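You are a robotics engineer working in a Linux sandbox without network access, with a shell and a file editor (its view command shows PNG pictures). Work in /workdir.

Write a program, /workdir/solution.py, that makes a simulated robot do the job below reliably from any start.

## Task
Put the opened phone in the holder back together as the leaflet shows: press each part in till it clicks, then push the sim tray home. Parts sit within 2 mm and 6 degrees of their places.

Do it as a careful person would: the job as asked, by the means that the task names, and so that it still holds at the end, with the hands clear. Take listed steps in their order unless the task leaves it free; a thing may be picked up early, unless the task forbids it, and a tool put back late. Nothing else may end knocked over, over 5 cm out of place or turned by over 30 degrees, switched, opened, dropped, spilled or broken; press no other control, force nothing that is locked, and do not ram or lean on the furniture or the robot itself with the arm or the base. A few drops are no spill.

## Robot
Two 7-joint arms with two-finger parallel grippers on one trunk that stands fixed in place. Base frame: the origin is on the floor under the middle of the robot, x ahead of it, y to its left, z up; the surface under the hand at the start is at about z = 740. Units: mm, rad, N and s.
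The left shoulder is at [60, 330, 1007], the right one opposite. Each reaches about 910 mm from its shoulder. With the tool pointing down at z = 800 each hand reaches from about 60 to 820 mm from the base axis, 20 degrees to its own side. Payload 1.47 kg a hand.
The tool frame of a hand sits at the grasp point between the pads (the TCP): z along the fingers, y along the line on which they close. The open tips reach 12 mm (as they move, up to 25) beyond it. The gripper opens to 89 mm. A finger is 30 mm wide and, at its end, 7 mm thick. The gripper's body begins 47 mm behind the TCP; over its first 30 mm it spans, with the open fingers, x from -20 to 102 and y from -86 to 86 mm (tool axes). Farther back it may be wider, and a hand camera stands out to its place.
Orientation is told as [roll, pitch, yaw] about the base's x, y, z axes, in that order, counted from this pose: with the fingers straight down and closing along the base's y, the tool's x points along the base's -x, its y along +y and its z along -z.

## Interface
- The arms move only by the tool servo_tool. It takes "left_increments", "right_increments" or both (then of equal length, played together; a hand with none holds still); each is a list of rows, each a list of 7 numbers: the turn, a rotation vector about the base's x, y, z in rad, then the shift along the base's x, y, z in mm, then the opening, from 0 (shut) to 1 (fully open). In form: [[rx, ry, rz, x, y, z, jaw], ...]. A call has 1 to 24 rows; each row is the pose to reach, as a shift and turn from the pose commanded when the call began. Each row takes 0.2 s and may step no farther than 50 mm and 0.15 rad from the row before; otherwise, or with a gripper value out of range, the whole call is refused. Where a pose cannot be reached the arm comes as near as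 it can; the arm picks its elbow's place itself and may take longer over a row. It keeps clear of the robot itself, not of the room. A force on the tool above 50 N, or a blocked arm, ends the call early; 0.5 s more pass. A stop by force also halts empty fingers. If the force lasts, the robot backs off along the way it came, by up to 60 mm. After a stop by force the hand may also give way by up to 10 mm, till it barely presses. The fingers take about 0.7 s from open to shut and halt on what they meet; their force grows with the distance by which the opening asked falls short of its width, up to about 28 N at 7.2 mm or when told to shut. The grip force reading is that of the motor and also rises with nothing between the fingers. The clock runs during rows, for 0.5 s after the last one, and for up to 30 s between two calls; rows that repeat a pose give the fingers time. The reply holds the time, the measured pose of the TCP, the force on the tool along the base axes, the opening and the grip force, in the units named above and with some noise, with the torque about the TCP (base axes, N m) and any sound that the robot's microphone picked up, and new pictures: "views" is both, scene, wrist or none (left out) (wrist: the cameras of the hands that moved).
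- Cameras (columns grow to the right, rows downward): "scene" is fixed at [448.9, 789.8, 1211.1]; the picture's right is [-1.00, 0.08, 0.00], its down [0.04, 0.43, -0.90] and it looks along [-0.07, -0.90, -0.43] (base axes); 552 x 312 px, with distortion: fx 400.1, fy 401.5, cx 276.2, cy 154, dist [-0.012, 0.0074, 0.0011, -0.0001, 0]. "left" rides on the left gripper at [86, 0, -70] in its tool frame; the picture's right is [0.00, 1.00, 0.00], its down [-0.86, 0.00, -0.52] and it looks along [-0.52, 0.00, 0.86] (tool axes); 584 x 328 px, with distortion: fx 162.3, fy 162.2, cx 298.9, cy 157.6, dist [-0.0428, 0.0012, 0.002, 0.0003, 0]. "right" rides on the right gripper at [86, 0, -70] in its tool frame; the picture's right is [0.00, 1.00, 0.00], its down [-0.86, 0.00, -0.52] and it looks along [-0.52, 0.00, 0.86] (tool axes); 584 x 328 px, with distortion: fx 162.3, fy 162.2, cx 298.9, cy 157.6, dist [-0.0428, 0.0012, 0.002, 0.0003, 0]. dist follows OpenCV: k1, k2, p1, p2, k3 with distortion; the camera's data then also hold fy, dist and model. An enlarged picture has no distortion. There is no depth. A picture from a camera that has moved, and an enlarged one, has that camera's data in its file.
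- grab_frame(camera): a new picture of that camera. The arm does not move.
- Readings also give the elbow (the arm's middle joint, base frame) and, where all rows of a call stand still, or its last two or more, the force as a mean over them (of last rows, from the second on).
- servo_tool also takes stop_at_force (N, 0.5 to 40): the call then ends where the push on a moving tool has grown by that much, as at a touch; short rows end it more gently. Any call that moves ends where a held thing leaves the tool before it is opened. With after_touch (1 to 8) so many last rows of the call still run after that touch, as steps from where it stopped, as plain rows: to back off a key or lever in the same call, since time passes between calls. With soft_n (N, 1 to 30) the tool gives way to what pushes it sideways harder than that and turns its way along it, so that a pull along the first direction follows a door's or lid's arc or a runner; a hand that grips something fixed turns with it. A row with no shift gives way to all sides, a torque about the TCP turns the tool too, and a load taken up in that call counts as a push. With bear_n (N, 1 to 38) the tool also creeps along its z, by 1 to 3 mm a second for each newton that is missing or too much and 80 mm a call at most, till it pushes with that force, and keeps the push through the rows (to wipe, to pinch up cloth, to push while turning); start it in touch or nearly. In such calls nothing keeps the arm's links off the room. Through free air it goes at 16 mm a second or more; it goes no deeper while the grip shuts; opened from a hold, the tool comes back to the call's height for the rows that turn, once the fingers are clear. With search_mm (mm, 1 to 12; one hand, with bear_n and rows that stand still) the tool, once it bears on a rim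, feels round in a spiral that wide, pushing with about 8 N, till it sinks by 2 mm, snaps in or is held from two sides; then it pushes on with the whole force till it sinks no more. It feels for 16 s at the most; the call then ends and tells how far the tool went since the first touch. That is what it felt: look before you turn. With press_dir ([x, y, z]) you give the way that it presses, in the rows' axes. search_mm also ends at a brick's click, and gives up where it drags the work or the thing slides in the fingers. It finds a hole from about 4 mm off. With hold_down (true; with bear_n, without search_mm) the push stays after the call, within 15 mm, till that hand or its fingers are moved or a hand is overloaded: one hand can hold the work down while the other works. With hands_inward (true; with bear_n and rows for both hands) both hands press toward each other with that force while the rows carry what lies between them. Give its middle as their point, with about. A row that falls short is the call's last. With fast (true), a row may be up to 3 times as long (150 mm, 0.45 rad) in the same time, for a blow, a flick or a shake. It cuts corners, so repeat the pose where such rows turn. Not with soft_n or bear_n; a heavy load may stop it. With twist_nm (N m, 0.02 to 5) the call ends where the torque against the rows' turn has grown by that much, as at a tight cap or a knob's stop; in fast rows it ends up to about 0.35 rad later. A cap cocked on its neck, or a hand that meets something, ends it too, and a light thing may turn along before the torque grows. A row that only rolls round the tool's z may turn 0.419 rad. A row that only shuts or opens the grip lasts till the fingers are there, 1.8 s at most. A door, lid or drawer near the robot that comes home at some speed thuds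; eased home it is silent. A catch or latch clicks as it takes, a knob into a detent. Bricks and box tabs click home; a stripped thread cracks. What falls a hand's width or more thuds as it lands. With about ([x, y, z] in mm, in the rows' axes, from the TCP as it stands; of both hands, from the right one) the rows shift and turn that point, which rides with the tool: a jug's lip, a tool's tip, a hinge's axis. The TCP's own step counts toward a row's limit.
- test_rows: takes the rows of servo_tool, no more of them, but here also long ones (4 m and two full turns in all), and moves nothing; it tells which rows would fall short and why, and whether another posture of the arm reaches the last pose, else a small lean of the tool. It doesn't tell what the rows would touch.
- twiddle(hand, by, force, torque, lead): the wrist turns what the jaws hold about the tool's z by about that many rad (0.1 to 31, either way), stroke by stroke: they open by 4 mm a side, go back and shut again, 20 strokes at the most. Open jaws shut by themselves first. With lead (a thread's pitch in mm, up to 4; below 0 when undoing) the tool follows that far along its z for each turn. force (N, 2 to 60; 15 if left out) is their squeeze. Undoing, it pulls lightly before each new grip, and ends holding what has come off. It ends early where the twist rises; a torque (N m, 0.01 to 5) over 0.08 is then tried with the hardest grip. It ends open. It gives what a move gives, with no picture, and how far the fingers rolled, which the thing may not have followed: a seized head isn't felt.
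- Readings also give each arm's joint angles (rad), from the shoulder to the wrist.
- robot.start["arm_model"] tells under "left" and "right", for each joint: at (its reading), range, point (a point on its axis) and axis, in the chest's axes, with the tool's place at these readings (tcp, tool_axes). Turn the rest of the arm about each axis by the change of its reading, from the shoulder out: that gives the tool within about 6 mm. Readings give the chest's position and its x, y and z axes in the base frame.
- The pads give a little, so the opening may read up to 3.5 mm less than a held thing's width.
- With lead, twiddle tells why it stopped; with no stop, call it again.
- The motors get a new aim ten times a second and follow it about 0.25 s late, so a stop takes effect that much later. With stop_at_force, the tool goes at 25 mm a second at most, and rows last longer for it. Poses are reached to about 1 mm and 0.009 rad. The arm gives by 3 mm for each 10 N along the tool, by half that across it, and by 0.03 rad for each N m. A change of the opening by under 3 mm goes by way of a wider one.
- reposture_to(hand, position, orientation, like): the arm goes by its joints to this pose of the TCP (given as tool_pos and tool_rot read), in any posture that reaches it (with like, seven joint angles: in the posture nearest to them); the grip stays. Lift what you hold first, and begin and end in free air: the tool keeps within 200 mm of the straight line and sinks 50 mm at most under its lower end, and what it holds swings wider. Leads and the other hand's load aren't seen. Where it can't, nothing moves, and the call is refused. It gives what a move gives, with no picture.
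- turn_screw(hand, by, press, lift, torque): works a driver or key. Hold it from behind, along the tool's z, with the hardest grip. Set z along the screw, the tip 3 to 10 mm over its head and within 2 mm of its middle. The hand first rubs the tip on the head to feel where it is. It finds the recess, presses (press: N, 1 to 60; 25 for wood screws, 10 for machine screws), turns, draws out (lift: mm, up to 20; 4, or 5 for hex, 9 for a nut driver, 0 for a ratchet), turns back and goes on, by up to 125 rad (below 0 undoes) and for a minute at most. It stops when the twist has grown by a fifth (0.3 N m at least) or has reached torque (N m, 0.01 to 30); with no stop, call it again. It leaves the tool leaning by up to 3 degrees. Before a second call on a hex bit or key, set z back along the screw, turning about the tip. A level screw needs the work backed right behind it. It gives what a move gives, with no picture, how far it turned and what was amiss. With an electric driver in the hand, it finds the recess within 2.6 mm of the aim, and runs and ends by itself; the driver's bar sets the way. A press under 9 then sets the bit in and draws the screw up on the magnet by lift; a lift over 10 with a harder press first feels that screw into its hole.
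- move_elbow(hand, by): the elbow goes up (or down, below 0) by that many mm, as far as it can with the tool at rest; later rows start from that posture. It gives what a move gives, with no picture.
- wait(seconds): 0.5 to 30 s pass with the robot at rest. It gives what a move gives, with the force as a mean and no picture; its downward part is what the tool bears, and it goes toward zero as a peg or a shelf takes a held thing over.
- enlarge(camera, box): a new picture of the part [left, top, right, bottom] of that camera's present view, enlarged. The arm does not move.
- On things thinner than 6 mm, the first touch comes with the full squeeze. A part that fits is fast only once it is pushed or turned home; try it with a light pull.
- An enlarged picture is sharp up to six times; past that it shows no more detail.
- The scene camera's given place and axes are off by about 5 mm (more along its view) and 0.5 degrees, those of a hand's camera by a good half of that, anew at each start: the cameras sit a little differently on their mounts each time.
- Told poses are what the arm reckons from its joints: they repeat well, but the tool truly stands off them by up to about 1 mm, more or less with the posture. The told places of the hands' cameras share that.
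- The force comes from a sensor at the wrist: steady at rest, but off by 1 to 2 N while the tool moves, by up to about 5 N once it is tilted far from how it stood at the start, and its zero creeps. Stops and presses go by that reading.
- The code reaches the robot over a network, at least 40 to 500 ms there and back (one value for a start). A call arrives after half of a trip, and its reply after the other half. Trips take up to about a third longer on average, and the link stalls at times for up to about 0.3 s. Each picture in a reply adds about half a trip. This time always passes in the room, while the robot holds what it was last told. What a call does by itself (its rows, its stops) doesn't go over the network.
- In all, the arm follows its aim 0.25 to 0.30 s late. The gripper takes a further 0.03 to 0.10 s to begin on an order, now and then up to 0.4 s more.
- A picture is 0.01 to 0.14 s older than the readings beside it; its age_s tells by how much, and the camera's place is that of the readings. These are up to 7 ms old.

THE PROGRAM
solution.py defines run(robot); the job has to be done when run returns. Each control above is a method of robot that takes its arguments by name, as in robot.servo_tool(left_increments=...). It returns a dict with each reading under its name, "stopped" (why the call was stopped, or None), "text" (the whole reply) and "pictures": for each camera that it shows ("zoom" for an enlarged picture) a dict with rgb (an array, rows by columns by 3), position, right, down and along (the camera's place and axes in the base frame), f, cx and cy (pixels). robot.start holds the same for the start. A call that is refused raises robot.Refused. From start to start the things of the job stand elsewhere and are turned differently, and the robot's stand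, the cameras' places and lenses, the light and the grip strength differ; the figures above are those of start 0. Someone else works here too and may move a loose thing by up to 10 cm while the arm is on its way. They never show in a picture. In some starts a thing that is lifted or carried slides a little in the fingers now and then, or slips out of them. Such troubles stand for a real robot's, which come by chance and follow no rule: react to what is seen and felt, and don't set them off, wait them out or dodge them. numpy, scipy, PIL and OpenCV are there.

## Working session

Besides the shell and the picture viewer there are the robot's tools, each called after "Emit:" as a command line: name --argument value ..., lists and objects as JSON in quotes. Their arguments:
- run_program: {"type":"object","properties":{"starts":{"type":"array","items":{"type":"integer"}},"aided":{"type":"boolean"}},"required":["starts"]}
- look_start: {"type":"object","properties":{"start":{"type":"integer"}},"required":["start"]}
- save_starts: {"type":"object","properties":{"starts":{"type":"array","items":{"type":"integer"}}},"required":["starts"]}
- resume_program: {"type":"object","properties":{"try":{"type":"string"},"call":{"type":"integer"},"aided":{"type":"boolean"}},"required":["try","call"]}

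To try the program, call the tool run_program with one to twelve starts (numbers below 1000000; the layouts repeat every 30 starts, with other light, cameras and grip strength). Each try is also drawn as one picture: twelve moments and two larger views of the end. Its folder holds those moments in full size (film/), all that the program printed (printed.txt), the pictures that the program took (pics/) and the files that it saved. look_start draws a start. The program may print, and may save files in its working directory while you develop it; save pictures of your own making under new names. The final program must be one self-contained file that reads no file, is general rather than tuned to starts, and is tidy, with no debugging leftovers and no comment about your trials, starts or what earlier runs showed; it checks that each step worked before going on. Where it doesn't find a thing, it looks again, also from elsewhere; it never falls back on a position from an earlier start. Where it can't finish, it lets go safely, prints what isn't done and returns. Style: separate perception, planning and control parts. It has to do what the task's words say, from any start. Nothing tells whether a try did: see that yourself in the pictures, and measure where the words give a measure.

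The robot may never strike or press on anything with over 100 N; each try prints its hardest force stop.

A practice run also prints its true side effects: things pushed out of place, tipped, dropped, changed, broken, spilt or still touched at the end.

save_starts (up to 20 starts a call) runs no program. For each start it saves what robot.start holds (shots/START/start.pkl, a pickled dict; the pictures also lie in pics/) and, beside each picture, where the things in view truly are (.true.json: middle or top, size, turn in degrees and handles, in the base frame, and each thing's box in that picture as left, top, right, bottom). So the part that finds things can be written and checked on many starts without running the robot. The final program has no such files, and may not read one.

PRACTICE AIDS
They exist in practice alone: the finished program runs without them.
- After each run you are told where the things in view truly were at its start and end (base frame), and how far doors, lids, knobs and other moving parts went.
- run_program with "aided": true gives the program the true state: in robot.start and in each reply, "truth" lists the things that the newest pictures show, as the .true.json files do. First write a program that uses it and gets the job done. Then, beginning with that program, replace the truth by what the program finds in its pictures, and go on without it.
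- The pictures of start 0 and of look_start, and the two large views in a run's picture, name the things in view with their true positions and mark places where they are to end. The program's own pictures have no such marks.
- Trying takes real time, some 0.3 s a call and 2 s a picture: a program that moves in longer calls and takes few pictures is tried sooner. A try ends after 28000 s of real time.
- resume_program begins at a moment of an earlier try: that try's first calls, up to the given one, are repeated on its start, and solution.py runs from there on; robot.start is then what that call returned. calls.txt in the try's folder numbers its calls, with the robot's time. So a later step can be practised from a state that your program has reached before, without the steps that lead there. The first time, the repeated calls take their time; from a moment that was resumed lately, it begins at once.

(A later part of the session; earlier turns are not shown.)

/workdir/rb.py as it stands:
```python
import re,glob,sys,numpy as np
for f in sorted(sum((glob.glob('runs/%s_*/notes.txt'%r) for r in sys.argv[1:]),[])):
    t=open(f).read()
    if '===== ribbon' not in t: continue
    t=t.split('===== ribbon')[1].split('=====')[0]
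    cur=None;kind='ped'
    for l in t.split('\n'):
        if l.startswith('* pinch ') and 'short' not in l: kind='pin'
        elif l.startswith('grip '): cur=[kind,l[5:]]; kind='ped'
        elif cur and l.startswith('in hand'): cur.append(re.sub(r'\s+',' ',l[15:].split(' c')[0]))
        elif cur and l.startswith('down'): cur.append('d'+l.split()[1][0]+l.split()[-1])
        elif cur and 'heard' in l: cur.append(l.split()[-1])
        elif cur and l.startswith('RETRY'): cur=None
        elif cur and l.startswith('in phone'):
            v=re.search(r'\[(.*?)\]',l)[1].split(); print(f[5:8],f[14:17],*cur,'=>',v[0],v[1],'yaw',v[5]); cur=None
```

```bash
cd /workdir && ls runs | tail -20 && cat part.sh && ./part.sh 061_start580 "sim tray" | head -60
```

```text
060_start1004
060_start1005
060_start1006
060_start1007
060_start1008
060_start1009
060_start1010
060_start1011
061_start577
061_start578
061_start579
061_start580
061_start581
061_start582
061_start583
061_start584
061_start585
061_start586
061_start587
061_start590
awk -v p="===== $2" 'index($0,p)==1{on=1;print;next} /^=====/{on=0} on' runs/$1/notes.txt | grep -v "${3:-^inspect\|^felt\|^before}" | sed 's/  */ /g; s/; the commanded pose is now the measured one//' | cut -c1-${4:-110}
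===== sim tray 510/359s
overview sim tray #41
gripped sim tray [ 0.4 0.2 0.5 0.2 -0.4 0.2] s0.93 c1.00 #43
grip 14.90 16.0 0
approach sim tray [ 0.3 0.4 -0.8 0.1 0. -0.1] s0.96 c0.92 [-0.06 0.67 0.49] #44
floor felt - seen 1.18
gripped sim tray [0.1 0.1 0.1 0.5 0.1 0.1] s0.91 c1.00 #45
slot [-0.36 6.48 -0.13] [0.2 0.4 1.5]
slot [-0.09 13.78 -0.03] [0.3 0.3 0.8]
* overhang - 18.50 #46
pushed 1.27 -0.08 False
* overhang - 1.00 #47
RETRY it did not stay in its slot
hunt sim tray #48
mat [ 0.2 -0.6 -0. 0. 0. 0. ] s1.00 c0.87
blot 0.53 [613.29 -84.42 749.33]
suspect sim tray [592.3 -87.9 757.6 63.1] s0.57 c0.85 89.60 #49
suspect sim tray [610.3 -98.1 782.8 89. ] s0.59 c1.00 12.20 #50
suspect sim tray [603. -76.8 755.1 90.6] s0.34 c0.68 24.92 #51
suspect sim tray [597. -71.1 748.8 86. ] s0.70 c1.00 28.14 #52
confirm sim tray [-15.4 6.4 4.7 4. -27.9 3.7] s0.34 c1.00 #53
suspect sim tray [600.4 -98.2 758.9 69.2] s0.31 c0.79 31.19 #54
suspect sim tray [612. -92. 790.9 -94.6] s0.60 c1.00 60.89 #55
suspect sim tray [ 486.9 -191.7 761. 0.1] s0.29 c0.46 10.81 #56
suspect sim tray [ 486.5 -185.5 760.3 88.6] s0.63 c1.00 92.21 #57
suspect sim tray [ 501.3 -181.1 772.1 7.4] s0.31 c0.57 29.16 #58
suspect sim tray [ 494. -185.6 747.1 6.2] s0.59 c1.00 80.07 #59
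suspect sim tray [ 490.4 -189. 754.9 -98. ] s0.27 c0.48 21.83 #60
suspect sim tray [ 493.1 -182. 748. -74. ] s0.59 c1.00 88.63 #61
hunt sim tray #62
blot 1.49 [ 552.4 -191.38 749.33]
blot 1.47 [526.3 25.86 749.33]
blot 1.46 [ 550.35 -122.35 749.33]
suspect sim tray [ 567.8 -171.1 742.7 -33.9] s0.24 c0.84 64.51 #63
suspect sim tray [ 554.9 -190.5 760.2 -0.6] s0.71 c1.00 30.43 #64
confirm sim tray [ 0.3 1.2 3.9 -6.4 -4. 0. ] s0.68 c1.00 #65
confirm sim tray [ -0.8 -1.2 -1.8 5.3 -11.9 -0.9] s0.72 c1.00 #66
* both sim tray [ 555.8 -190.4 758.6 -1.5] s0.35 c1.00 18.22 31.17
suspect sim tray [ 556.4 -186.4 736.7 -177.1] s0.33 c0.85 77.16 #67
suspect sim tray [ 555.7 -192.9 751.7 179.6] s0.68 c1.00 9.38 #68
confirm sim tray [-2.6 6. 5.1 -3.1 8.9 -0.7] s0.48 c0.98 #69
suspect sim tray [ 568.7 -180.5 766. 90. ] s0.22 c0.66 0.00 #70
suspect sim tray [ 556.5 -190.7 756. 178.9] s0.66 c1.00 0.00 #71
suspect sim tray [ 541.4 39.1 714.2 -111.6] s0.41 c0.94 83.08 #72
suspect sim tray [537.6 26. 745.7 179. ] s0.56 c0.11 7.97 #73
suspect sim tray [ 516.9 5.3 728.5 -145.2] s0.61 c0.85 59.27 #74
suspect sim tray [ 515.5 21.5 755.9 -153.5] s0.56 c1.00 56.58 #75
suspect sim tray [534.4 21.3 730.3 -97.9] s0.46 c0.85 119.36 #76
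suspect sim tray [518.8 9.1 737.6 89.8] s0.66 c1.00 23.94 #77
suspect sim tray [ 552.9 -118.4 759.9 -180. ] s0.31 c0.96 76.42 #78
suspect sim tray [ 559.5 -127.6 741.4 -160.9] s0.63 c1.00 62.27 #79
suspect sim tray [ 553.5 -130.9 734.8 -104.4] s0.36 c0.99 77.97 #80
suspect sim tray [ 566.1 -120.2 756.7 178.7] s0.61 c0.61 6.07 #81
suspect sim tray [ 551.7 -108.6 752.7 -50.7] s0.32 c0.85 60.48 #82
suspect sim tray [ 557.2 -124.5 750.4 179.6] s0.63 c0.84 0.01 #83
hunt sim tray #84
blot 1.46 [526.27 23.64 749.33]
blot 1.42 [ 553.71 -191.29 749.33]
blot 1.32 [ 544.38 -117.44 749.33]
suspect sim tray [ 537.5 -122.6 772.8 -88.2] s0.33 c0.94 91.41 #85
```

```bash
cd /workdir && ls src && wc -l src/* && grep -n "def " src/j* && python rb.py 061; grep -h SHIFT runs/061_*/notes.txt
```

```text
a_head.py
b_geom.py
c_models.py
d_view.py
e_shape.py
f_locate.py
g_plan.py
h_arm.py
i_job.py
j_fit.py
k_run.py
    15 src/a_head.py
    66 src/b_geom.py
    96 src/c_models.py
    64 src/d_view.py
   196 src/e_shape.py
   177 src/f_locate.py
   404 src/g_plan.py
   192 src/h_arm.py
   281 src/i_job.py
   420 src/j_fit.py
    30 src/k_run.py
  1941 total
16:    def reach_for(self, pose, grip):
40:    def lift(self, grip, held):
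50:    def see_gripped(self, guess, sag):
59:    def shut_flat(self, pose, grip):
69:    def pick(self, pose, grip):
79:    def release(self):
85:    def approach(self, hand):
97:    def set_down(self, grip, place):
127:    def lay_down(self):
139:    def drag(self, spot, shift, swing=0.0, force=4.0):
150:    def shove(self, hand, shift):
164:    def press(self, part, forces=(5, 9)):
177:    def let_go(self, slipped=False):
194:    def fit(self, part):
215:    def find(self, failures):
230:    def advance(self, pose, failures):
257:    def dislodge(self, pose):
270:    def deliver(self, grip, place):
284:    def draw_in(self, pose, tolerance):
303:    def bed_in(self, pose, tolerance, forces):
316:    def refasten(self):
318:        def distance(part):
328:    def grip_tray(self, pose, grip):
337:    def feel_cover(self, grip):
350:    def slide_in(self, grip, bias):
352:        def feed(distance, force):
381:    def push_tray(self, height, start, end, force):
394:    def see_overhang(self):
401:    def fit_tray(self, pose):
061 577 ped 11.90 7.3 30 [ 0.1 -0.1 0.3 -0.2 0.1 -0.1] s0.82 dT2.42 dT2.62 dT2.49 dT2.49 => 0.2 -0.4 yaw 0.9
061 578 ped 12.10 8.5 30 [ 0.1 -0.3 0.2 0.1 -0.2 -0.4] s0.83 dT2.84 dT2.88 dT3.04 dT2.84 => 0.5 -0.4 yaw -0.1
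061 579 ped 12.10 10.3 30 [ 0.4 -0.2 -0.3 -0.1 -0. 0.1] s0.92 dT2.51 => -0.3 0. yaw 1.6
061 580 ped 11.90 7.7 30 [ 1. -0. 0.1 0.7 -0.8 -0.1] s0.72 dT3.03 => -0.1 0.4 yaw 0.3
061 581 ped 11.90 8.3 30 [-0.4 0.2 0.3 -0.6 -0.1 0.1] s0.91 dT3.06 => 0. 0. yaw -0.6
061 582 ped 11.90 9.9 30 [-0.5 -0.1 0.8 -2.6 -0. -0.3] s0.77 dT3.15 dT3.27 dT3.33 => 0.1 0.5 yaw 1.
061 583 ped 12.00 5.0 30 [-0.8 0.4 -0.1 -2.8 0. 0.3] s0.87 dT3.00 => 0.2 0.1 yaw -0.6
061 584 ped 12.10 7.3 30 [-0.7 0.3 -0.3 0.2 1. -0.5] s0.74 dT2.46 => -0. 0.1 yaw 1.9
061 585 ped 11.90 9.1 30 [-0.2 0.1 -0.2 3.4 0.2 0.4] s0.91 dT2.46 dT2.46 dT2.26 => 0.7 0. yaw -0.7
061 586 ped 12.00 10.3 30 [ 0.1 0. 0.3 -6. -0. -0.5] s0.90 dT3.83 => -0.2 0.6 yaw 3.2
061 587 ped 12.00 9.3 30 [-0. 0.4 0.4 -7.8 -0.2 -0.5] s0.78 dT4.66 => 0.1 0.4 yaw 0.9
061 590 ped 12.20 10.6 30 [-0.1 -0.1 -0.1 0.6 0.1 0. ] s0.94 dT2.44 dT2.04 dT2.55 => 0.7 0.3 yaw -0.3
SHIFT [64] BACK [6.5]
SHIFT [0] BACK [6.5]
SHIFT [64] BACK [6.5]
SHIFT [0] BACK [5.5]
SHIFT [0] BACK [4.5]
SHIFT [64] BACK [4.5]
SHIFT [0] BACK [4.5]
SHIFT [0] BACK [0]
SHIFT [64] BACK [0]
SHIFT [64] BACK [5.5]
SHIFT [64] BACK [5.5]
SHIFT [64] BACK [4.5]
```

```bash
cd /workdir && cat src/j_fit.py
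```

```text
# ---------------------------------------------------------------------------------------------------------------------
# The job: handling the parts
# ---------------------------------------------------------------------------------------------------------------------

SQUEEZE = {"vibration motor": 6, "battery": 3.5, "cover": 4, "sim tray": 4.5}  # mm; else 2.5
ATTEMPTS = 14
SLOT_SEARCH = sorted(product((0, 1.1, -1.1), (0, 0.4, -0.4, 0.8, -0.8, 1.3, -1.3)),  # along the phone, and up
                     key=lambda step: np.hypot(0.7 * step[0], step[1]))


class Handler(Finder):
    """Grips, carries, lays down, draws along and presses the part."""

    def reach_for(self, pose, grip):
        """Lower the open fingers round the part, after a last look at it. Gives its pose."""
        arm, part = self.arm, self.part
        up = np.cross(np.cross((pose * grip.hand).axes[:, 1], [0, 0, 1]), (pose * grip.hand).axes[:, 1])
        rise = 16 - min(part.hold[2] + 3, 0) + self.shape.radius * np.sin(pose.tilt)
        self.go((pose * grip.hand).shifted(rise * up), grip.width + 14)
        view = arm.look(at(*pose.origin), self.shape.radius + 5)
        match = locate(view, self.shape, pose, 4, 0.05 if part.symmetry else 0, (1, 1, 0.02, 1e-3, 1e-3, 0.05))
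        note("before grip", part.name, match, view, pose)
        if match.score > 0.6 - 0.12 * (not grip.slack) and match.colour > 0.45:
            pose = match.pose
        elif not grip.slack:
            raise Trouble("it is no longer where it was")
        hand = pose * grip.hand
        above = hand.shifted(up * (grip.slack and grip.slack + 2))
        if arm.move(above, pace=3.5, opening=grip.width + 7, stop_at_force=3):
            raise Trouble("the fingers met something on their way down")
        if grip.slack:
            arm.feel(hand.origin - arm.aim.origin)
            note("* pinch short by", (arm.pose.origin - hand.origin) @ up, "slack", grip.slack)
        else:
            arm.settle(hand, (0.6, 0.6, 0.5))
        return pose

    def lift(self, grip, held):
        arm, low = self.arm, self.arm.aim
        note("grip", arm.gap, arm.read("grip_force"), round(np.degrees(grip.hand.tilt)))
        self.held = held
        arm.move(*(low.raised(up) for up in (4, 8, 20)), pace=12, rest=0)
        if not arm.holds(grip.width):
            if arm.grips:
                arm.move(low.raised(1), pace=4, stop_at_force=3)
            raise Slipped("it did not stay in the fingers")

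    def see_gripped(self, guess, sag):
        """A picture of the part between the fingers, and its pose there."""
        view = self.arm.look(guess, self.shape.radius + 3)
        match = locate(view, self.shape, guess, 4, 0, (2, 2, sag, 0.1, 0.2, 0.05))
        note("gripped", self.part.name, match, view, guess)
        if match.score < 0.5:
            raise Trouble("it is not to be seen between the fingers")
        return view, match.pose

    def shut_flat(self, pose, grip):
        """Shut the fingers on the part, again and again till it does not tip. Gives its picture and its pose."""
        for _ in range(6):
            self.arm.ease_fingers(grip.width - SQUEEZE.get(self.part.name, 2.5))
            view, seen = self.see_gripped(pose, 3)
            if abs(seen.axes[:, 2] @ self.arm.pose.axes[:, 1]) < 0.045:
                return view, seen
            self.arm.ease_fingers(grip.width + 4)
        raise Trouble("it tips over in the fingers")

    def pick(self, pose, grip):
        pose = self.reach_for(pose, grip)
        if self.part is MOTOR and not grip.slack:  # held tipped, it would be flung aside when let go
            self.shut_flat(pose, grip)
        else:
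            self.arm.ease_fingers(grip.width - SQUEEZE.get(self.part.name, 2.5) - (1.2 if grip.slack else 0))
        held = self.arm.pose.inverse() * pose
        held.origin[1] = grip.hand.inverse().origin[1]
        self.lift(grip, held)

    def release(self):
        arm = self.arm
        self.held = None
        arm.ease_fingers(arm.gap + 5)
        arm.move(arm.aim.raised(4), arm.aim.raised(30), pace=16)

    def approach(self, hand):
        """Carry the part to a hand pose in the phone's frame, and measure the phone from there or from aside."""
        for aside in (0, 30, 60, 90, 120):
            stand = hand.shifted([0, aside * self.reach.outward, aside / 4])
            marks = self.marks_in_sight(stand, stand * self.held, self.arm.gap)
            if marks and self.reach.allows(self.phone * stand):
                self.go(self.phone * stand)
                if self.refresh_phone(marks):
                    break
        if not self.arm.is_at(self.phone * hand, 6):
            self.go(self.phone * hand)

    def set_down(self, grip, place):
        """Line the held part up over a place, lower it till it or the fingers touch, and let it go.

        Leaning fingers stop short over a pocket: their corner would spring the parts beside it.
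        """
        arm = self.arm
        self.see_in_hand(grip)
        now = arm.pose * self.held
        over = at(*place.origin[:2], now.origin[2] - 3, place.yaw)
        hand = over * self.held.inverse()
        if now.tilt < 0.06 or not self.reach.allows(hand, hand.raised(-10)):
            hand = over * now.levelled().inverse() * arm.pose
        arm.move(hand, pace=4, stop_at_force=4)
        aim, drop = hand, over.origin[2] - place.origin[2] + 3
        if grip.slack and self.part not in (RIBBON, COVER, TRAY):
            drop = min(drop - 5, self.relief().clearance(hand, arm.gap + 5) - 1.2)
        for _ in range(4):
            touched = arm.feel([0, 0, hand.origin[2] - drop - arm.aim.origin[2]], 1.5)
            miss = (arm.pose.origin - hand.origin) * [1, 1, 0]
            note("down", bool(arm.reply["stopped"]), miss, (arm.pose * self.held).origin[2] - place.origin[2])
            if not arm.holds(grip.width):
                raise Slipped("it left the fingers")
            if np.linalg.norm(miss) < 0.4:
                break
            aim = aim.shifted(-0.3 * miss)
            arm.move(Frame([*aim.origin[:2], arm.pose.origin[2] + 3], hand.axes), pace=4)
        if grip.slack and touched:
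            arm.move(arm.aim.raised(0.7))
        self.release()

    def lay_down(self):
        """Put the held part down on the mat, as nearly right side up as the hand can turn it."""
        arm = self.arm
        hand, place = plan_laying(self.reach, self.relief(), self.mat, self.part, arm.pose, self.held, arm.gap)
        note("* lay down", place, np.degrees(place.tilt), np.degrees((hand * self.held).tilt), "hand", hand, np.degrees(hand.tilt))
        self.go(hand.raised(18))
        arm.move(hand.raised(7), pace=4, stop_at_force=4)
        arm.feel([0, 0, -12], 1.5)
        note("* touched", arm.pose.origin - hand.origin, arm.gap)
        self.whereabouts = place
        self.release()

    def drag(self, spot, shift, swing=0.0, force=4.0):
        """Bear with a fingertip on a spot of a part that lies in the phone, and draw and turn the part with it."""
        arm = self.arm
        self.touch(spot, 4.5)
        pressed, pivot = arm.aim.raised(-GIVE * force), at(*spot)
        lag = (0.4 + 0.07 * force) * shift / max(np.linalg.norm(shift), 1)
        goal = pivot.shifted(shift + lag) * at(yaw=swing) * pivot.inverse() * pressed
        arm.move(pressed, goal, pace=1.5, stop_at_force=force + 6)
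        note("* dragged", force, shift, np.degrees(swing), arm.read("wrist_force"), bool(arm.reply["stopped"]))
        arm.move(arm.aim.raised(2 + GIVE * force), arm.aim.raised(14 + GIVE * force), pace=12, rest=0)

    def shove(self, hand, shift):
        """Lower the shut fingers to just above the ground at that pose, and push what lies before them by the shift."""
        arm = self.arm
        self.go(hand.raised(20), 0)
        if arm.move(hand.raised(3), pace=4, stop_at_force=4):
            raise Trouble("the fingers met something on their way down")
        start = arm.aim.raised(0.5) if arm.feel([0, 0, -4]) else hand.raised(0.7)
        stuck = arm.move(start, start.shifted(shift), pace=4, stop_at_force=8) and arm.is_at(start, 12)
        note("* shoved", shift, arm.pose.origin - start.origin, arm.read("wrist_force"))
        back = arm.aim.shifted(-5 * shift / np.linalg.norm(shift))
        arm.move(back, back.raised(12), pace=8, rest=0)
        if stuck:
            raise Trouble("it is stuck")

    def press(self, part, forces=(5, 9)):
        """Press on a part in the phone, harder each time, till it clicks."""
        arm, owed = self.arm, self.progress.owed
        crown = (self.phone * part.seat).place(part.crown)
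        self.touch(crown + [0, 0, 1], 4, 3)
        note("press", 3, arm.pose.place(CORNER)[2] - crown[2], self.progress.owed)
        for force in forces:
            if self.progress.owed < max(owed, 1):
                break
            arm.feel([0, 0, -3 - 0.7 * force], force)
            note("press", force, arm.pose.place(CORNER)[2] - crown[2], self.progress.owed)
        arm.move(arm.aim.raised(12), pace=6, rest=0)

    def let_go(self, slipped=False):
        """After a mishap, empty the hand where that does no harm."""
        arm = self.arm
        if self.held and arm.grips and not slipped:
            with suppress(Trouble):
                self.lay_down()
            if self.held and arm.grips:
                arm.feel([0, 0, self.table - arm.pose.origin[2]], 2, 4)
        if self.held:
            self.whereabouts, self.held = (arm.pose * self.held).levelled(), None
        arm.move(arm.aim, opening=arm.gap + 5, rest=3)
        arm.move(arm.aim.raised(2), rest=0)


class Fitter(Handler):
    """Brings one part after another home, whatever happens to it on the way."""

    def fit(self, part):
        self.part, self.whereabouts, self.beddings, self.pushes = part, None, 0, []
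        failures = losses = 0
        self.progress.owed, self.progress.pops = int(part is not TRAY), 0
        if part is COVER:  # it will hide the phone
            self.face_seat()
            self.refresh_phone(phone_with(self.progress.fitted))
        for _ in range(ATTEMPTS):
            try:
                if self.advance(self.find(failures), failures):
                    self.progress.fitted.append(part)
                    return
                failures = 0
            except Trouble as trouble:
                note("RETRY", trouble)
                reason, failures, losses = trouble, failures + 1, losses + isinstance(trouble, Lost)
                if losses == 2 or isinstance(trouble, Jammed):
                    raise
                self.let_go(isinstance(trouble, Slipped))
        raise Trouble(reason if failures else "it does not come to lie as it should")

    def find(self, failures):
        """The part's pose. A quick look serves where it lies on its pedestal or in its place; else it is hunted for."""
        part, last, pose = self.part, self.whereabouts, None
        if last is None or failures % 3 != 2 and lies_at(part, last, self.mat * part.rest, 3, 0.08):
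            pose = self.find_on_mat()
            if pose:
                self.overviews[PARTS.index(part)] = self.overlook()
                note("overview", part.name, self.overviews[PARTS.index(part)])
        elif failures % 3 != 2 and part is not TRAY and lies_at(part, last, self.seat, NEAR, 0.1):
            pose = self.find_in_phone(last.yaw)
        elif not failures and abs(last.tilt - QUARTER) < 0.1:
            pose = self.confirm(self.shape, last)
        self.whereabouts = pose or self.hunt((last or self.mat * part.rest).origin)
        return self.whereabouts

    def advance(self, pose, failures):
        """Take the next step with the part at that pose, another one after each failure. Tells whether it is home."""
        part = self.part
        if part is not TRAY and lies_at(part, pose, self.seat, NEAR, 0.6):
            local, self.beddings = offset(part, pose, self.seat), self.beddings + 1
            stubborn = self.beddings % 3 == 0 and not (lined_up(part, local, 1) and local.tilt < 0.05)
            if self.progress.owed <= 0 or fit_to_bed(part, local) and not stubborn:
                self.bed_in(pose, *((0.6, (5, 9, 15)) if self.beddings > 1 else (1.5, (5, 9))))
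                return True
        rest = self.mat * part.rest
        if lies_at(part, pose, rest, 5, 0.08) and abs(pose.origin[2] - rest.origin[2]) < 3 and failures % 3 != 2:
            pose = rest * offset(part, pose, rest)
            if part is TRAY:
                return self.fit_tray(pose)
            plans = [(plan_grip(self.reach, part, pose, self.seat), self.seat)]
        else:
            plans = plan_pinches(self.reach, self.relief(), part, pose, rest if part is TRAY else self.seat)
        if not plans or failures % 5 == 4:
            self.dislodge(pose)
            return False
        grip, place = plans[3 * max(failures - 1, 0) % len(plans)]
        if grip.slack:
            note("* pinch", len(plans), np.degrees((pose * grip.hand).tilt), pose * grip.hand, "to", place)
        self.pick(pose, grip)
        self.deliver(grip, place)
        return False

    def dislodge(self, pose):
        """Push the part to where the fingers can get at it, in another way each time that it has stayed put."""
        futile = sum(np.linalg.norm(pose.origin - point) < 2.5 for point in self.pushes)
        self.pushes.append(pose.origin)
        shoves = plan_shoves(self.reach, self.relief(), self.part, pose)
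        if shoves:
            self.shove(*shoves[futile % len(shoves)])
        elif futile < 2 and np.all(abs(self.phone.read(pose.origin)) < (80, 38, 14)):
            inward = (self.phone.origin - pose.origin) * [1, 1, 0]
            self.drag(pose.place(box_points(self.shape, 0)).max(0), 12 * inward / np.linalg.norm(inward))
        else:
            raise Trouble("the fingers cannot get at it")

    def deliver(self, grip, place):
        """Take the held part to its place in the phone, or the sim tray to its pedestal, or lay it down."""
        if place is None:
            self.lay_down()
        elif self.part is TRAY:
            self.go((place * grip.hand).raised(14))
            self.set_down(grip, place)
            self.whereabouts = None
        else:
            seat = self.phone.inverse() * place
            self.approach((seat * grip.hand).raised(14))
            self.set_down(grip, self.phone * seat * at(*MISS.pop(self.part.name, ())))
            self.whereabouts = self.phone * seat

    def draw_in(self, pose, tolerance):
        """Bring a part that lies near its place into it."""
        part = self.part
        for force in (4, 4, 5, 7, None):
            local = offset(part, pose, self.seat).levelled()
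            self.whereabouts = at(*self.seat.origin, pose.yaw - local.yaw)
            if self.progress.owed <= 0 or lined_up(part, local, tolerance) or sits(part, local) and not force:
                return
            if not force or not fit_to_bed(part, local):
                raise Trouble("it does not slide into its place")
            spot = (self.seat * local).place(part.crown)
            shift = (self.seat.place(part.crown) - spot) * [1, 1, 0]
            if part is RIBBON and np.linalg.norm(shift) > 6:  # stop short, to see whether it has turned
                shift *= 1 - 4 / np.linalg.norm(shift)
            self.drag(spot, shift, -local.yaw, force)
            pose = self.find_in_phone(self.whereabouts.yaw)
            if pose is None:
                raise Trouble("it has gone astray")

    def bed_in(self, pose, tolerance, forces):
        """Bring the part into its place and press it till it clicks."""
        part = self.part
        self.draw_in(pose, tolerance)
        self.press(part, forces)
        self.refasten()
        if self.progress.owed > 0:
            raise Trouble("it does not click")
        if part in UNGUIDED:
            looks = (self.find_in_phone(self.whereabouts.yaw) for _ in range(3))
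            if not any(pose and sits(part, offset(part, pose, self.seat)) for pose in looks):
                raise Jammed("it has clicked in askew")

    def refasten(self):
        """Press again what has been heard to spring out, beginning with the parts nearest to the one in work."""
        def distance(part):
            apart = abs(part.seat.read(self.part.seat.origin)[:2]) - SHAPES[part.name].half
            return np.linalg.norm(np.maximum(apart, 0))

        for part in sorted(reversed(self.progress.fitted), key=distance):
            if 0 < self.progress.owed <= self.progress.pops:
                self.press(part)

    # --- the sim tray

    def grip_tray(self, pose, grip):
        """Grip the tray flat and lift it. Gives how far off the camera is when it judges its distance by its size."""
        pose = self.reach_for(pose, grip)
        view, seen = self.shut_flat(pose, grip)
        flat = view.slide(seen, pose.origin[2])
        bias = (flat.origin - seen.origin) @ self.arm.pose.axes
        self.lift(grip, self.arm.pose.inverse() * flat)
        return bias

    def feel_cover(self, grip):
        """The height of the phone's floor, by a touch on the cover with the tips that reach below the held tray."""
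        arm = self.arm
        tips = [[x, 0, -tip_depth(grip.width)] for x in (-FINGER, FINGER)]
        hands = [self.phone * at(TRAY.seat.origin[0]) * grip.hand * at(pitch=lean) for lean in LEANS]
        hand = next(filter(self.reach.serves, hands), hands[0])
        hand = hand.raised(self.phone.origin[2] + COVER_TOP - hand.place(tips)[:, 2].min())
        self.go(hand.raised(9))
        arm.move(hand.raised(4), pace=4, stop_at_force=4)
        if not arm.feel([0, 0, -8]):
            raise Trouble("the fingers did not feel the cover")
        return arm.pose.place(tips)[:, 2].min() - COVER_TOP

    def slide_in(self, grip, bias):
        """Feed the held tray into its slot till the fingers are nearly at the phone. Gives its pose there."""
        def feed(distance, force):
            arm.feel(distance * inward, force)
            note("slot", mouth.read((arm.pose * self.held).origin), arm.read("wrist_force"))
            return mouth.read((arm.pose * self.held).origin)[1]

        arm = self.arm
        floor = self.feel_cover(grip)
        self.approach(MOUTH * at(0, -8) * self.held.inverse())
        note("floor felt - seen", floor - self.phone.origin[2])
        self.phone = at(*self.phone.origin[:2], floor, self.phone.yaw)
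        seen = self.see_gripped(arm.pose * self.held.shifted(-bias), 1)[1]
        self.held = (arm.pose.inverse() * seen).shifted(bias)
        mouth, inward = self.phone * MOUTH, self.phone.axes[:, 1]
        for aside, height in SLOT_SEARCH:
            hand = mouth * at(aside, -4, height) * self.held.inverse()
            arm.move(hand, pace=4)
            arm.settle(hand, (0.35, 1, 0.2), hop=-3 * inward)
            depth = feed(11, 1.5)
            for _ in range(2):
                if 1.2 < depth < 5:  # caught on the edge of the floor inside
                    arm.move(arm.aim.shifted(-0.7 * inward).raised(0.35))
                    depth = feed(5, 3)
            if depth > 5 and feed(13.5 - depth, 3) > 10:
                return arm.pose * self.held
            arm.move(arm.aim.shifted(-(mouth.read((arm.pose * self.held).origin)[1] + 4) * inward), pace=3)
            if not arm.holds(grip.width):
                raise Trouble("it left the fingers")
        raise Trouble("it does not enter its slot")

    def push_tray(self, height, start, end, force):
        """Push on the end of the tray, with the fingers' corner at that height, between two distances from the phone.

        The push is light: a hard one at the phone's side would spring the cover.
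        """
        arm, inward = self.arm, self.phone.axes[:, 1]
        hand = self.phone * at(TRAY.seat.origin[0], -SIDE - start, height, -QUARTER, 0.3) * at(*-CORNER)
        self.go(hand, 0)
        arm.settle(hand, (2, 2, 0.3), hop=-3 * inward)
        arm.feel((start - end) * inward, force, 1.2)
        note("pushed", -SIDE - self.phone.read(arm.pose.place(CORNER))[1], self.phone.read(arm.pose.place(CORNER))[2] - height, bool(arm.reply["stopped"]))
        arm.move(arm.aim.shifted(-20 * inward), pace=8)

    def see_overhang(self):
        slot = self.phone * at(TRAY.seat.origin[0], -SIDE - 8)
        self.face(slot.origin, 55)
        view = self.arm.look(slot, 24)
        note("* overhang", "-", view, tray_overhang(view, self.phone), dict(phone=(self.phone.origin, self.phone.axes)))
        return tray_overhang(view, self.phone)

    def fit_tray(self, pose):
        arm = self.arm
        grip = plan_grip(self.reach, TRAY, pose, self.phone * MOUTH * at(0, 15))
        tray = self.slide_in(grip, self.grip_tray(pose, grip))
        height, self.held, self.whereabouts = self.phone.read(tray.origin)[2] - 0.3, None, tray
        arm.ease_fingers(grip.width + 8)
        arm.move(*(arm.aim.shifted(-back * self.phone.axes[:, 1]) for back in (6, 20)), pace=8)
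        overhang = self.see_overhang()
        for force in (3, 4, 6):
            if overhang > 6:  # its end droops, so the flat of the fingers brings it nearly home
                self.push_tray(height - 8, overhang + 8, 1, force)
                overhang = self.see_overhang()
        if overhang < 1.5:
            raise Trouble("it did not stay in its slot")
        for force, lower in ((3, 0), (3, 0.7), (4, 0), (6, 0.7), (9, 0)):
            self.refasten()
            self.push_tray(height - lower, overhang + 8, -3, force)
            if self.see_overhang() < 0.8 and self.progress.owed <= 0:
                return True
        raise Jammed("it does not go home")
```

```bash
cd /workdir && for s in 577 578 579 580 581 582 583 584 585 586 587 590; do echo "## $s $(grep -h SHIFT runs/061_start$s/notes.txt)"; ./part.sh 061_start$s "sim tray" | grep -E "overhang|pushed|RETRY|slot|grip |floor" | head -14 | tr '\n' '|'; echo; done; grep -n "def tray_overhang" -A32 src/f_locate.py; cat tail_r.py
```

```text
## 577 SHIFT [64] BACK [6.5]
grip 14.90 13.7 0|floor felt - seen 0.58|slot [-0.13 7.01 0.08] [-0.1 -0.4 0.1]|slot [-0.17 13.61 0.18] [ 0.4 -1. 0. ]|* overhang - 20.12 #42|pushed 17.65 0.04 True|* overhang - 20.00 #43|pushed 17.31 0.09 True|* overhang - 20.00 #44|pushed 1.25 -0.16 False|* overhang - 4.25 #45|pushed -0.95 0.14 False|* overhang - 0.00 #46|
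## 578 SHIFT [0] BACK [6.5]
grip 15.10 16.0 0|floor felt - seen 0.64|slot [0.01 7.3 0.26] [-0.2 -0.2 -0.2]|slot [ 0.02 13.8 0.36] [-0.2 0.1 -0.3]|* overhang - 20.25 #42|pushed 18.50 -0.15 True|* overhang - 19.62 #43|pushed 1.06 -0.02 False|* overhang - 0.75 #44|RETRY it did not stay in its slot|RETRY it is nowhere to be seen|
## 579 SHIFT [64] BACK [6.5]
grip 14.80 13.6 0|floor felt - seen 1.07|slot [-0.29 6.91 0.13] [ 0.8 0.1 -0.5]|slot [-0. 13.31 0.03] [ 0. 0.3 -0.2]|* overhang - 20.00 #46|pushed 17.64 -0.66 True|* overhang - 19.75 #47|pushed 17.45 -0.05 True|* overhang - 19.25 #48|pushed 15.92 -0.04 True|* overhang - 17.25 #49|pushed 8.19 1.81 True|* overhang - 17.25 #50|pushed 14.97 0.73 True|
## 580 SHIFT [0] BACK [5.5]
grip 14.90 16.0 0|floor felt - seen 1.18|slot [-0.36 6.48 -0.13] [0.2 0.4 1.5]|slot [-0.09 13.78 -0.03] [0.3 0.3 0.8]|* overhang - 18.50 #46|pushed 1.27 -0.08 False|* overhang - 1.00 #47|RETRY it did not stay in its slot|RETRY it is nowhere to be seen|
## 581 SHIFT [0] BACK [4.5]
grip 14.70 10.1 0|floor felt - seen 0.96|slot [-0.36 7.11 0.18] [-1.1 -0.7 0.3]|slot [-0.36 12.91 -0.02] [-1.2 -0.5 1. ]|* overhang - 19.62 #44|pushed 16.47 -0.73 True|* overhang - 19.50 #45|pushed 14.40 0.26 True|* overhang - 16.25 #46|pushed 1.23 -0.08 False|* overhang - 4.00 #47|pushed -1.17 -0.08 False|* overhang - 0.00 #48|
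## 582 SHIFT [64] BACK [4.5]
grip 14.90 16.3 0|floor felt - seen 0.86|slot [-0.24 4.58 0.24] [-0.7 0.8 0.1]|slot [-0.52 8.39 0.26] [-0.3 0.6 0.1]|slot [-0.23 13.1 0.26] [-0.5 0.6 0.3]|* overhang - 19.00 #41|pushed 0.94 0.44 False|* overhang - 0.25 #42|RETRY it did not stay in its slot|RETRY it is nowhere to be seen|
## 583 SHIFT [0] BACK [4.5]
grip 14.80 10.9 0|floor felt - seen 0.56|slot [ 0.11 4.54 -0.09] [1. 0.2 0.8]|slot [-0.19 8.24 -0.09] [ 0.8 -0.3 1. ]|slot [-0.19 13.44 0.01] [ 0.9 -0.3 0.7]|* overhang - 18.00 #41|pushed 0.65 0.42 False|* overhang - 0.00 #42|RETRY it did not stay in its slot|RETRY it is nowhere to be seen|RETRY it is nowhere to be seen|
## 584 SHIFT [0] BACK [0]
grip 14.80 10.0 0|floor felt - seen 0.37|slot [-0.23 6.67 0.22] [ 0.6 0.1 -0.1]|slot [ 0.08 13.25 0.41] [0.7 0.1 0. ]|* overhang - 13.50 #40|pushed 1.21 -0.12 False|* overhang - 0.50 #41|RETRY it did not stay in its slot|RETRY it is nowhere to be seen|
## 585 SHIFT [64] BACK [0]
grip 14.70 11.0 0|floor felt - seen 1.19|slot [ 0.18 7.38 -0.07] [-1. -0.4 0.1]|slot [-0.05 12.98 -0.07] [ 0.2 -0.4 0.4]|* overhang - 14.25 #40|pushed 0.95 0.46 False|* overhang - 3.00 #41|pushed -0.07 -0.02 True|* overhang - 0.00 #42|
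## 586 SHIFT [64] BACK [5.5]
grip 14.70 13.3 0|floor felt - seen 0.73|slot [-0.1 7.67 0.33] [0.5 0. 0.1]|slot [-0.12 12.57 0.43] [ 1.3 -0.3 0.1]|* overhang - 20.00 #41|pushed 17.66 -0.83 True|* overhang - 19.75 #42|pushed 17.46 0.17 True|* overhang - 19.00 #43|pushed 0.16 0.07 False|* overhang - 0.25 #44|RETRY it did not stay in its slot|RETRY it is nowhere to be seen|
## 587 SHIFT [64] BACK [5.5]
grip 14.80 16.4 0|floor felt - seen 0.33|slot [0.12 6.66 0.27] [-0.4 -0.4 0.2]|slot [ 0.24 14.16 0.37] [ 0.1 -0.1 0.2]|* overhang - 19.75 #43|pushed 16.27 0.05 True|* overhang - 19.38 #44|pushed 1.25 -0.03 False|* overhang - 4.62 #45|pushed -1.37 -0.21 False|* overhang - 0.00 #46|
## 590 SHIFT [64] BACK [4.5]
grip 14.70 14.3 0|floor felt - seen 1.00|slot [ 0.26 6.42 -0.01] [ 0.7 0.1 -0.2]|slot [ 0.16 9.32 -0.11] [ 0.7 -0.2 0.6]|slot [0.06 6.02 0.08] [ 0.2 -0.2 0. ]|slot [ 0.02 13.02 -0.02] [ 1.5 -0.4 -0.1]|* overhang - 18.12 #42|pushed 1.35 0.09 False|* overhang - 1.00 #43|RETRY it did not stay in its slot|RETRY it is nowhere to be seen|
118:def tray_overhang(view, phone):
119-    """How far the sim tray stands out of the phone, over the dark foot of the holder."""
120-    count, cell = 72, 0.25
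121-    plan, _ = view.plan(phone * at(TRAY.seat.origin[0], -SIDE - 10, 0.7, np.pi), count, cell)
122-    green, aside = plan[..., 1], abs(np.arange(-count, count + 1)) * cell
123-    tray, beside = aside < 6, (aside > 10) & (aside < 14)
124-    dark = np.median(green[count - 20:count + 20, beside])
125-    extent = np.cumprod(green > 0.65 * dark + 0.35 * np.median(green[:12]), axis=0).sum(0) * cell
126-    return np.median(extent[tray]) - np.median(extent[beside])
127-
128-
129-def phone_with(parts):
130-    """The marks by which the phone is known while these parts are in it."""
131-    slabs = list(LOOKS["battery bed"])
132-    for part in (part for part in parts if part is not RIBBON):
133-        u, v, z = part.seat.origin
134-        foot = PHONE_BACK if part is COVER else None
135-        for s in SHAPES[part.name].slabs:
136-            slabs.append(s._replace(u=s.u + u, v=s.v + v, bottom=foot or max(s.bottom + z, WALL), top=s.top + z))
137-            foot = None
138-    return Shape(slabs)
139-
140-
141-def unhidden(points, eye, gap, held, half):
142-    """Which points the eye sees past the fingers and a held thing of that half size, all in the hand's frame."""
143-    def meet(plane):
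144-        lens, ends = plane.read(eye), plane.read(points)
145-        return (lens + (ends - lens) * (lens[2] / np.maximum(lens[2] - ends[:, 2:], 1)))[:, :2]
146-
147-    x, y = meet(at(z=-tip_depth(gap))).T
148-    behind_fingers = (x > -18) & (abs(y) < gap / 2 + 20 + 0.5 * x)
149-    behind_thing = np.all(abs(meet(held)) < np.add(half, 5), axis=1)
150-    return (x > -102) & (x < 70) & (abs(y) < 150 + x / 2) & ~behind_fingers & ~behind_thing
import random
_grips=grips_of; SHIFT=[0]; BACK=[0]; _F5=Fitter
def grips_of(part):
    for g in _grips(part): yield g._replace(hand=g.hand.shifted([SHIFT[0],0,0])) if part is RIBBON else g
class Fitter(_F5):
    def slide_in(s,grip,bias):
        super().slide_in(grip,bias); a=s.arm
        if BACK[0]: a.move(a.aim.shifted(-BACK[0]*s.phone.axes[:,1]),pace=2); BACK[0]=0
        return a.pose*s.held
_run5=run
def run(robot):
    rnd=random.Random(int(robot.start['pictures']['left']['rgb'].astype(int).sum()))
    SHIFT[0]=rnd.choice([0,64]); BACK[0]=rnd.choice([0,3,4.5,5.5,6.5])
    print('SHIFT',SHIFT,'BACK',BACK); _run5(robot)
```

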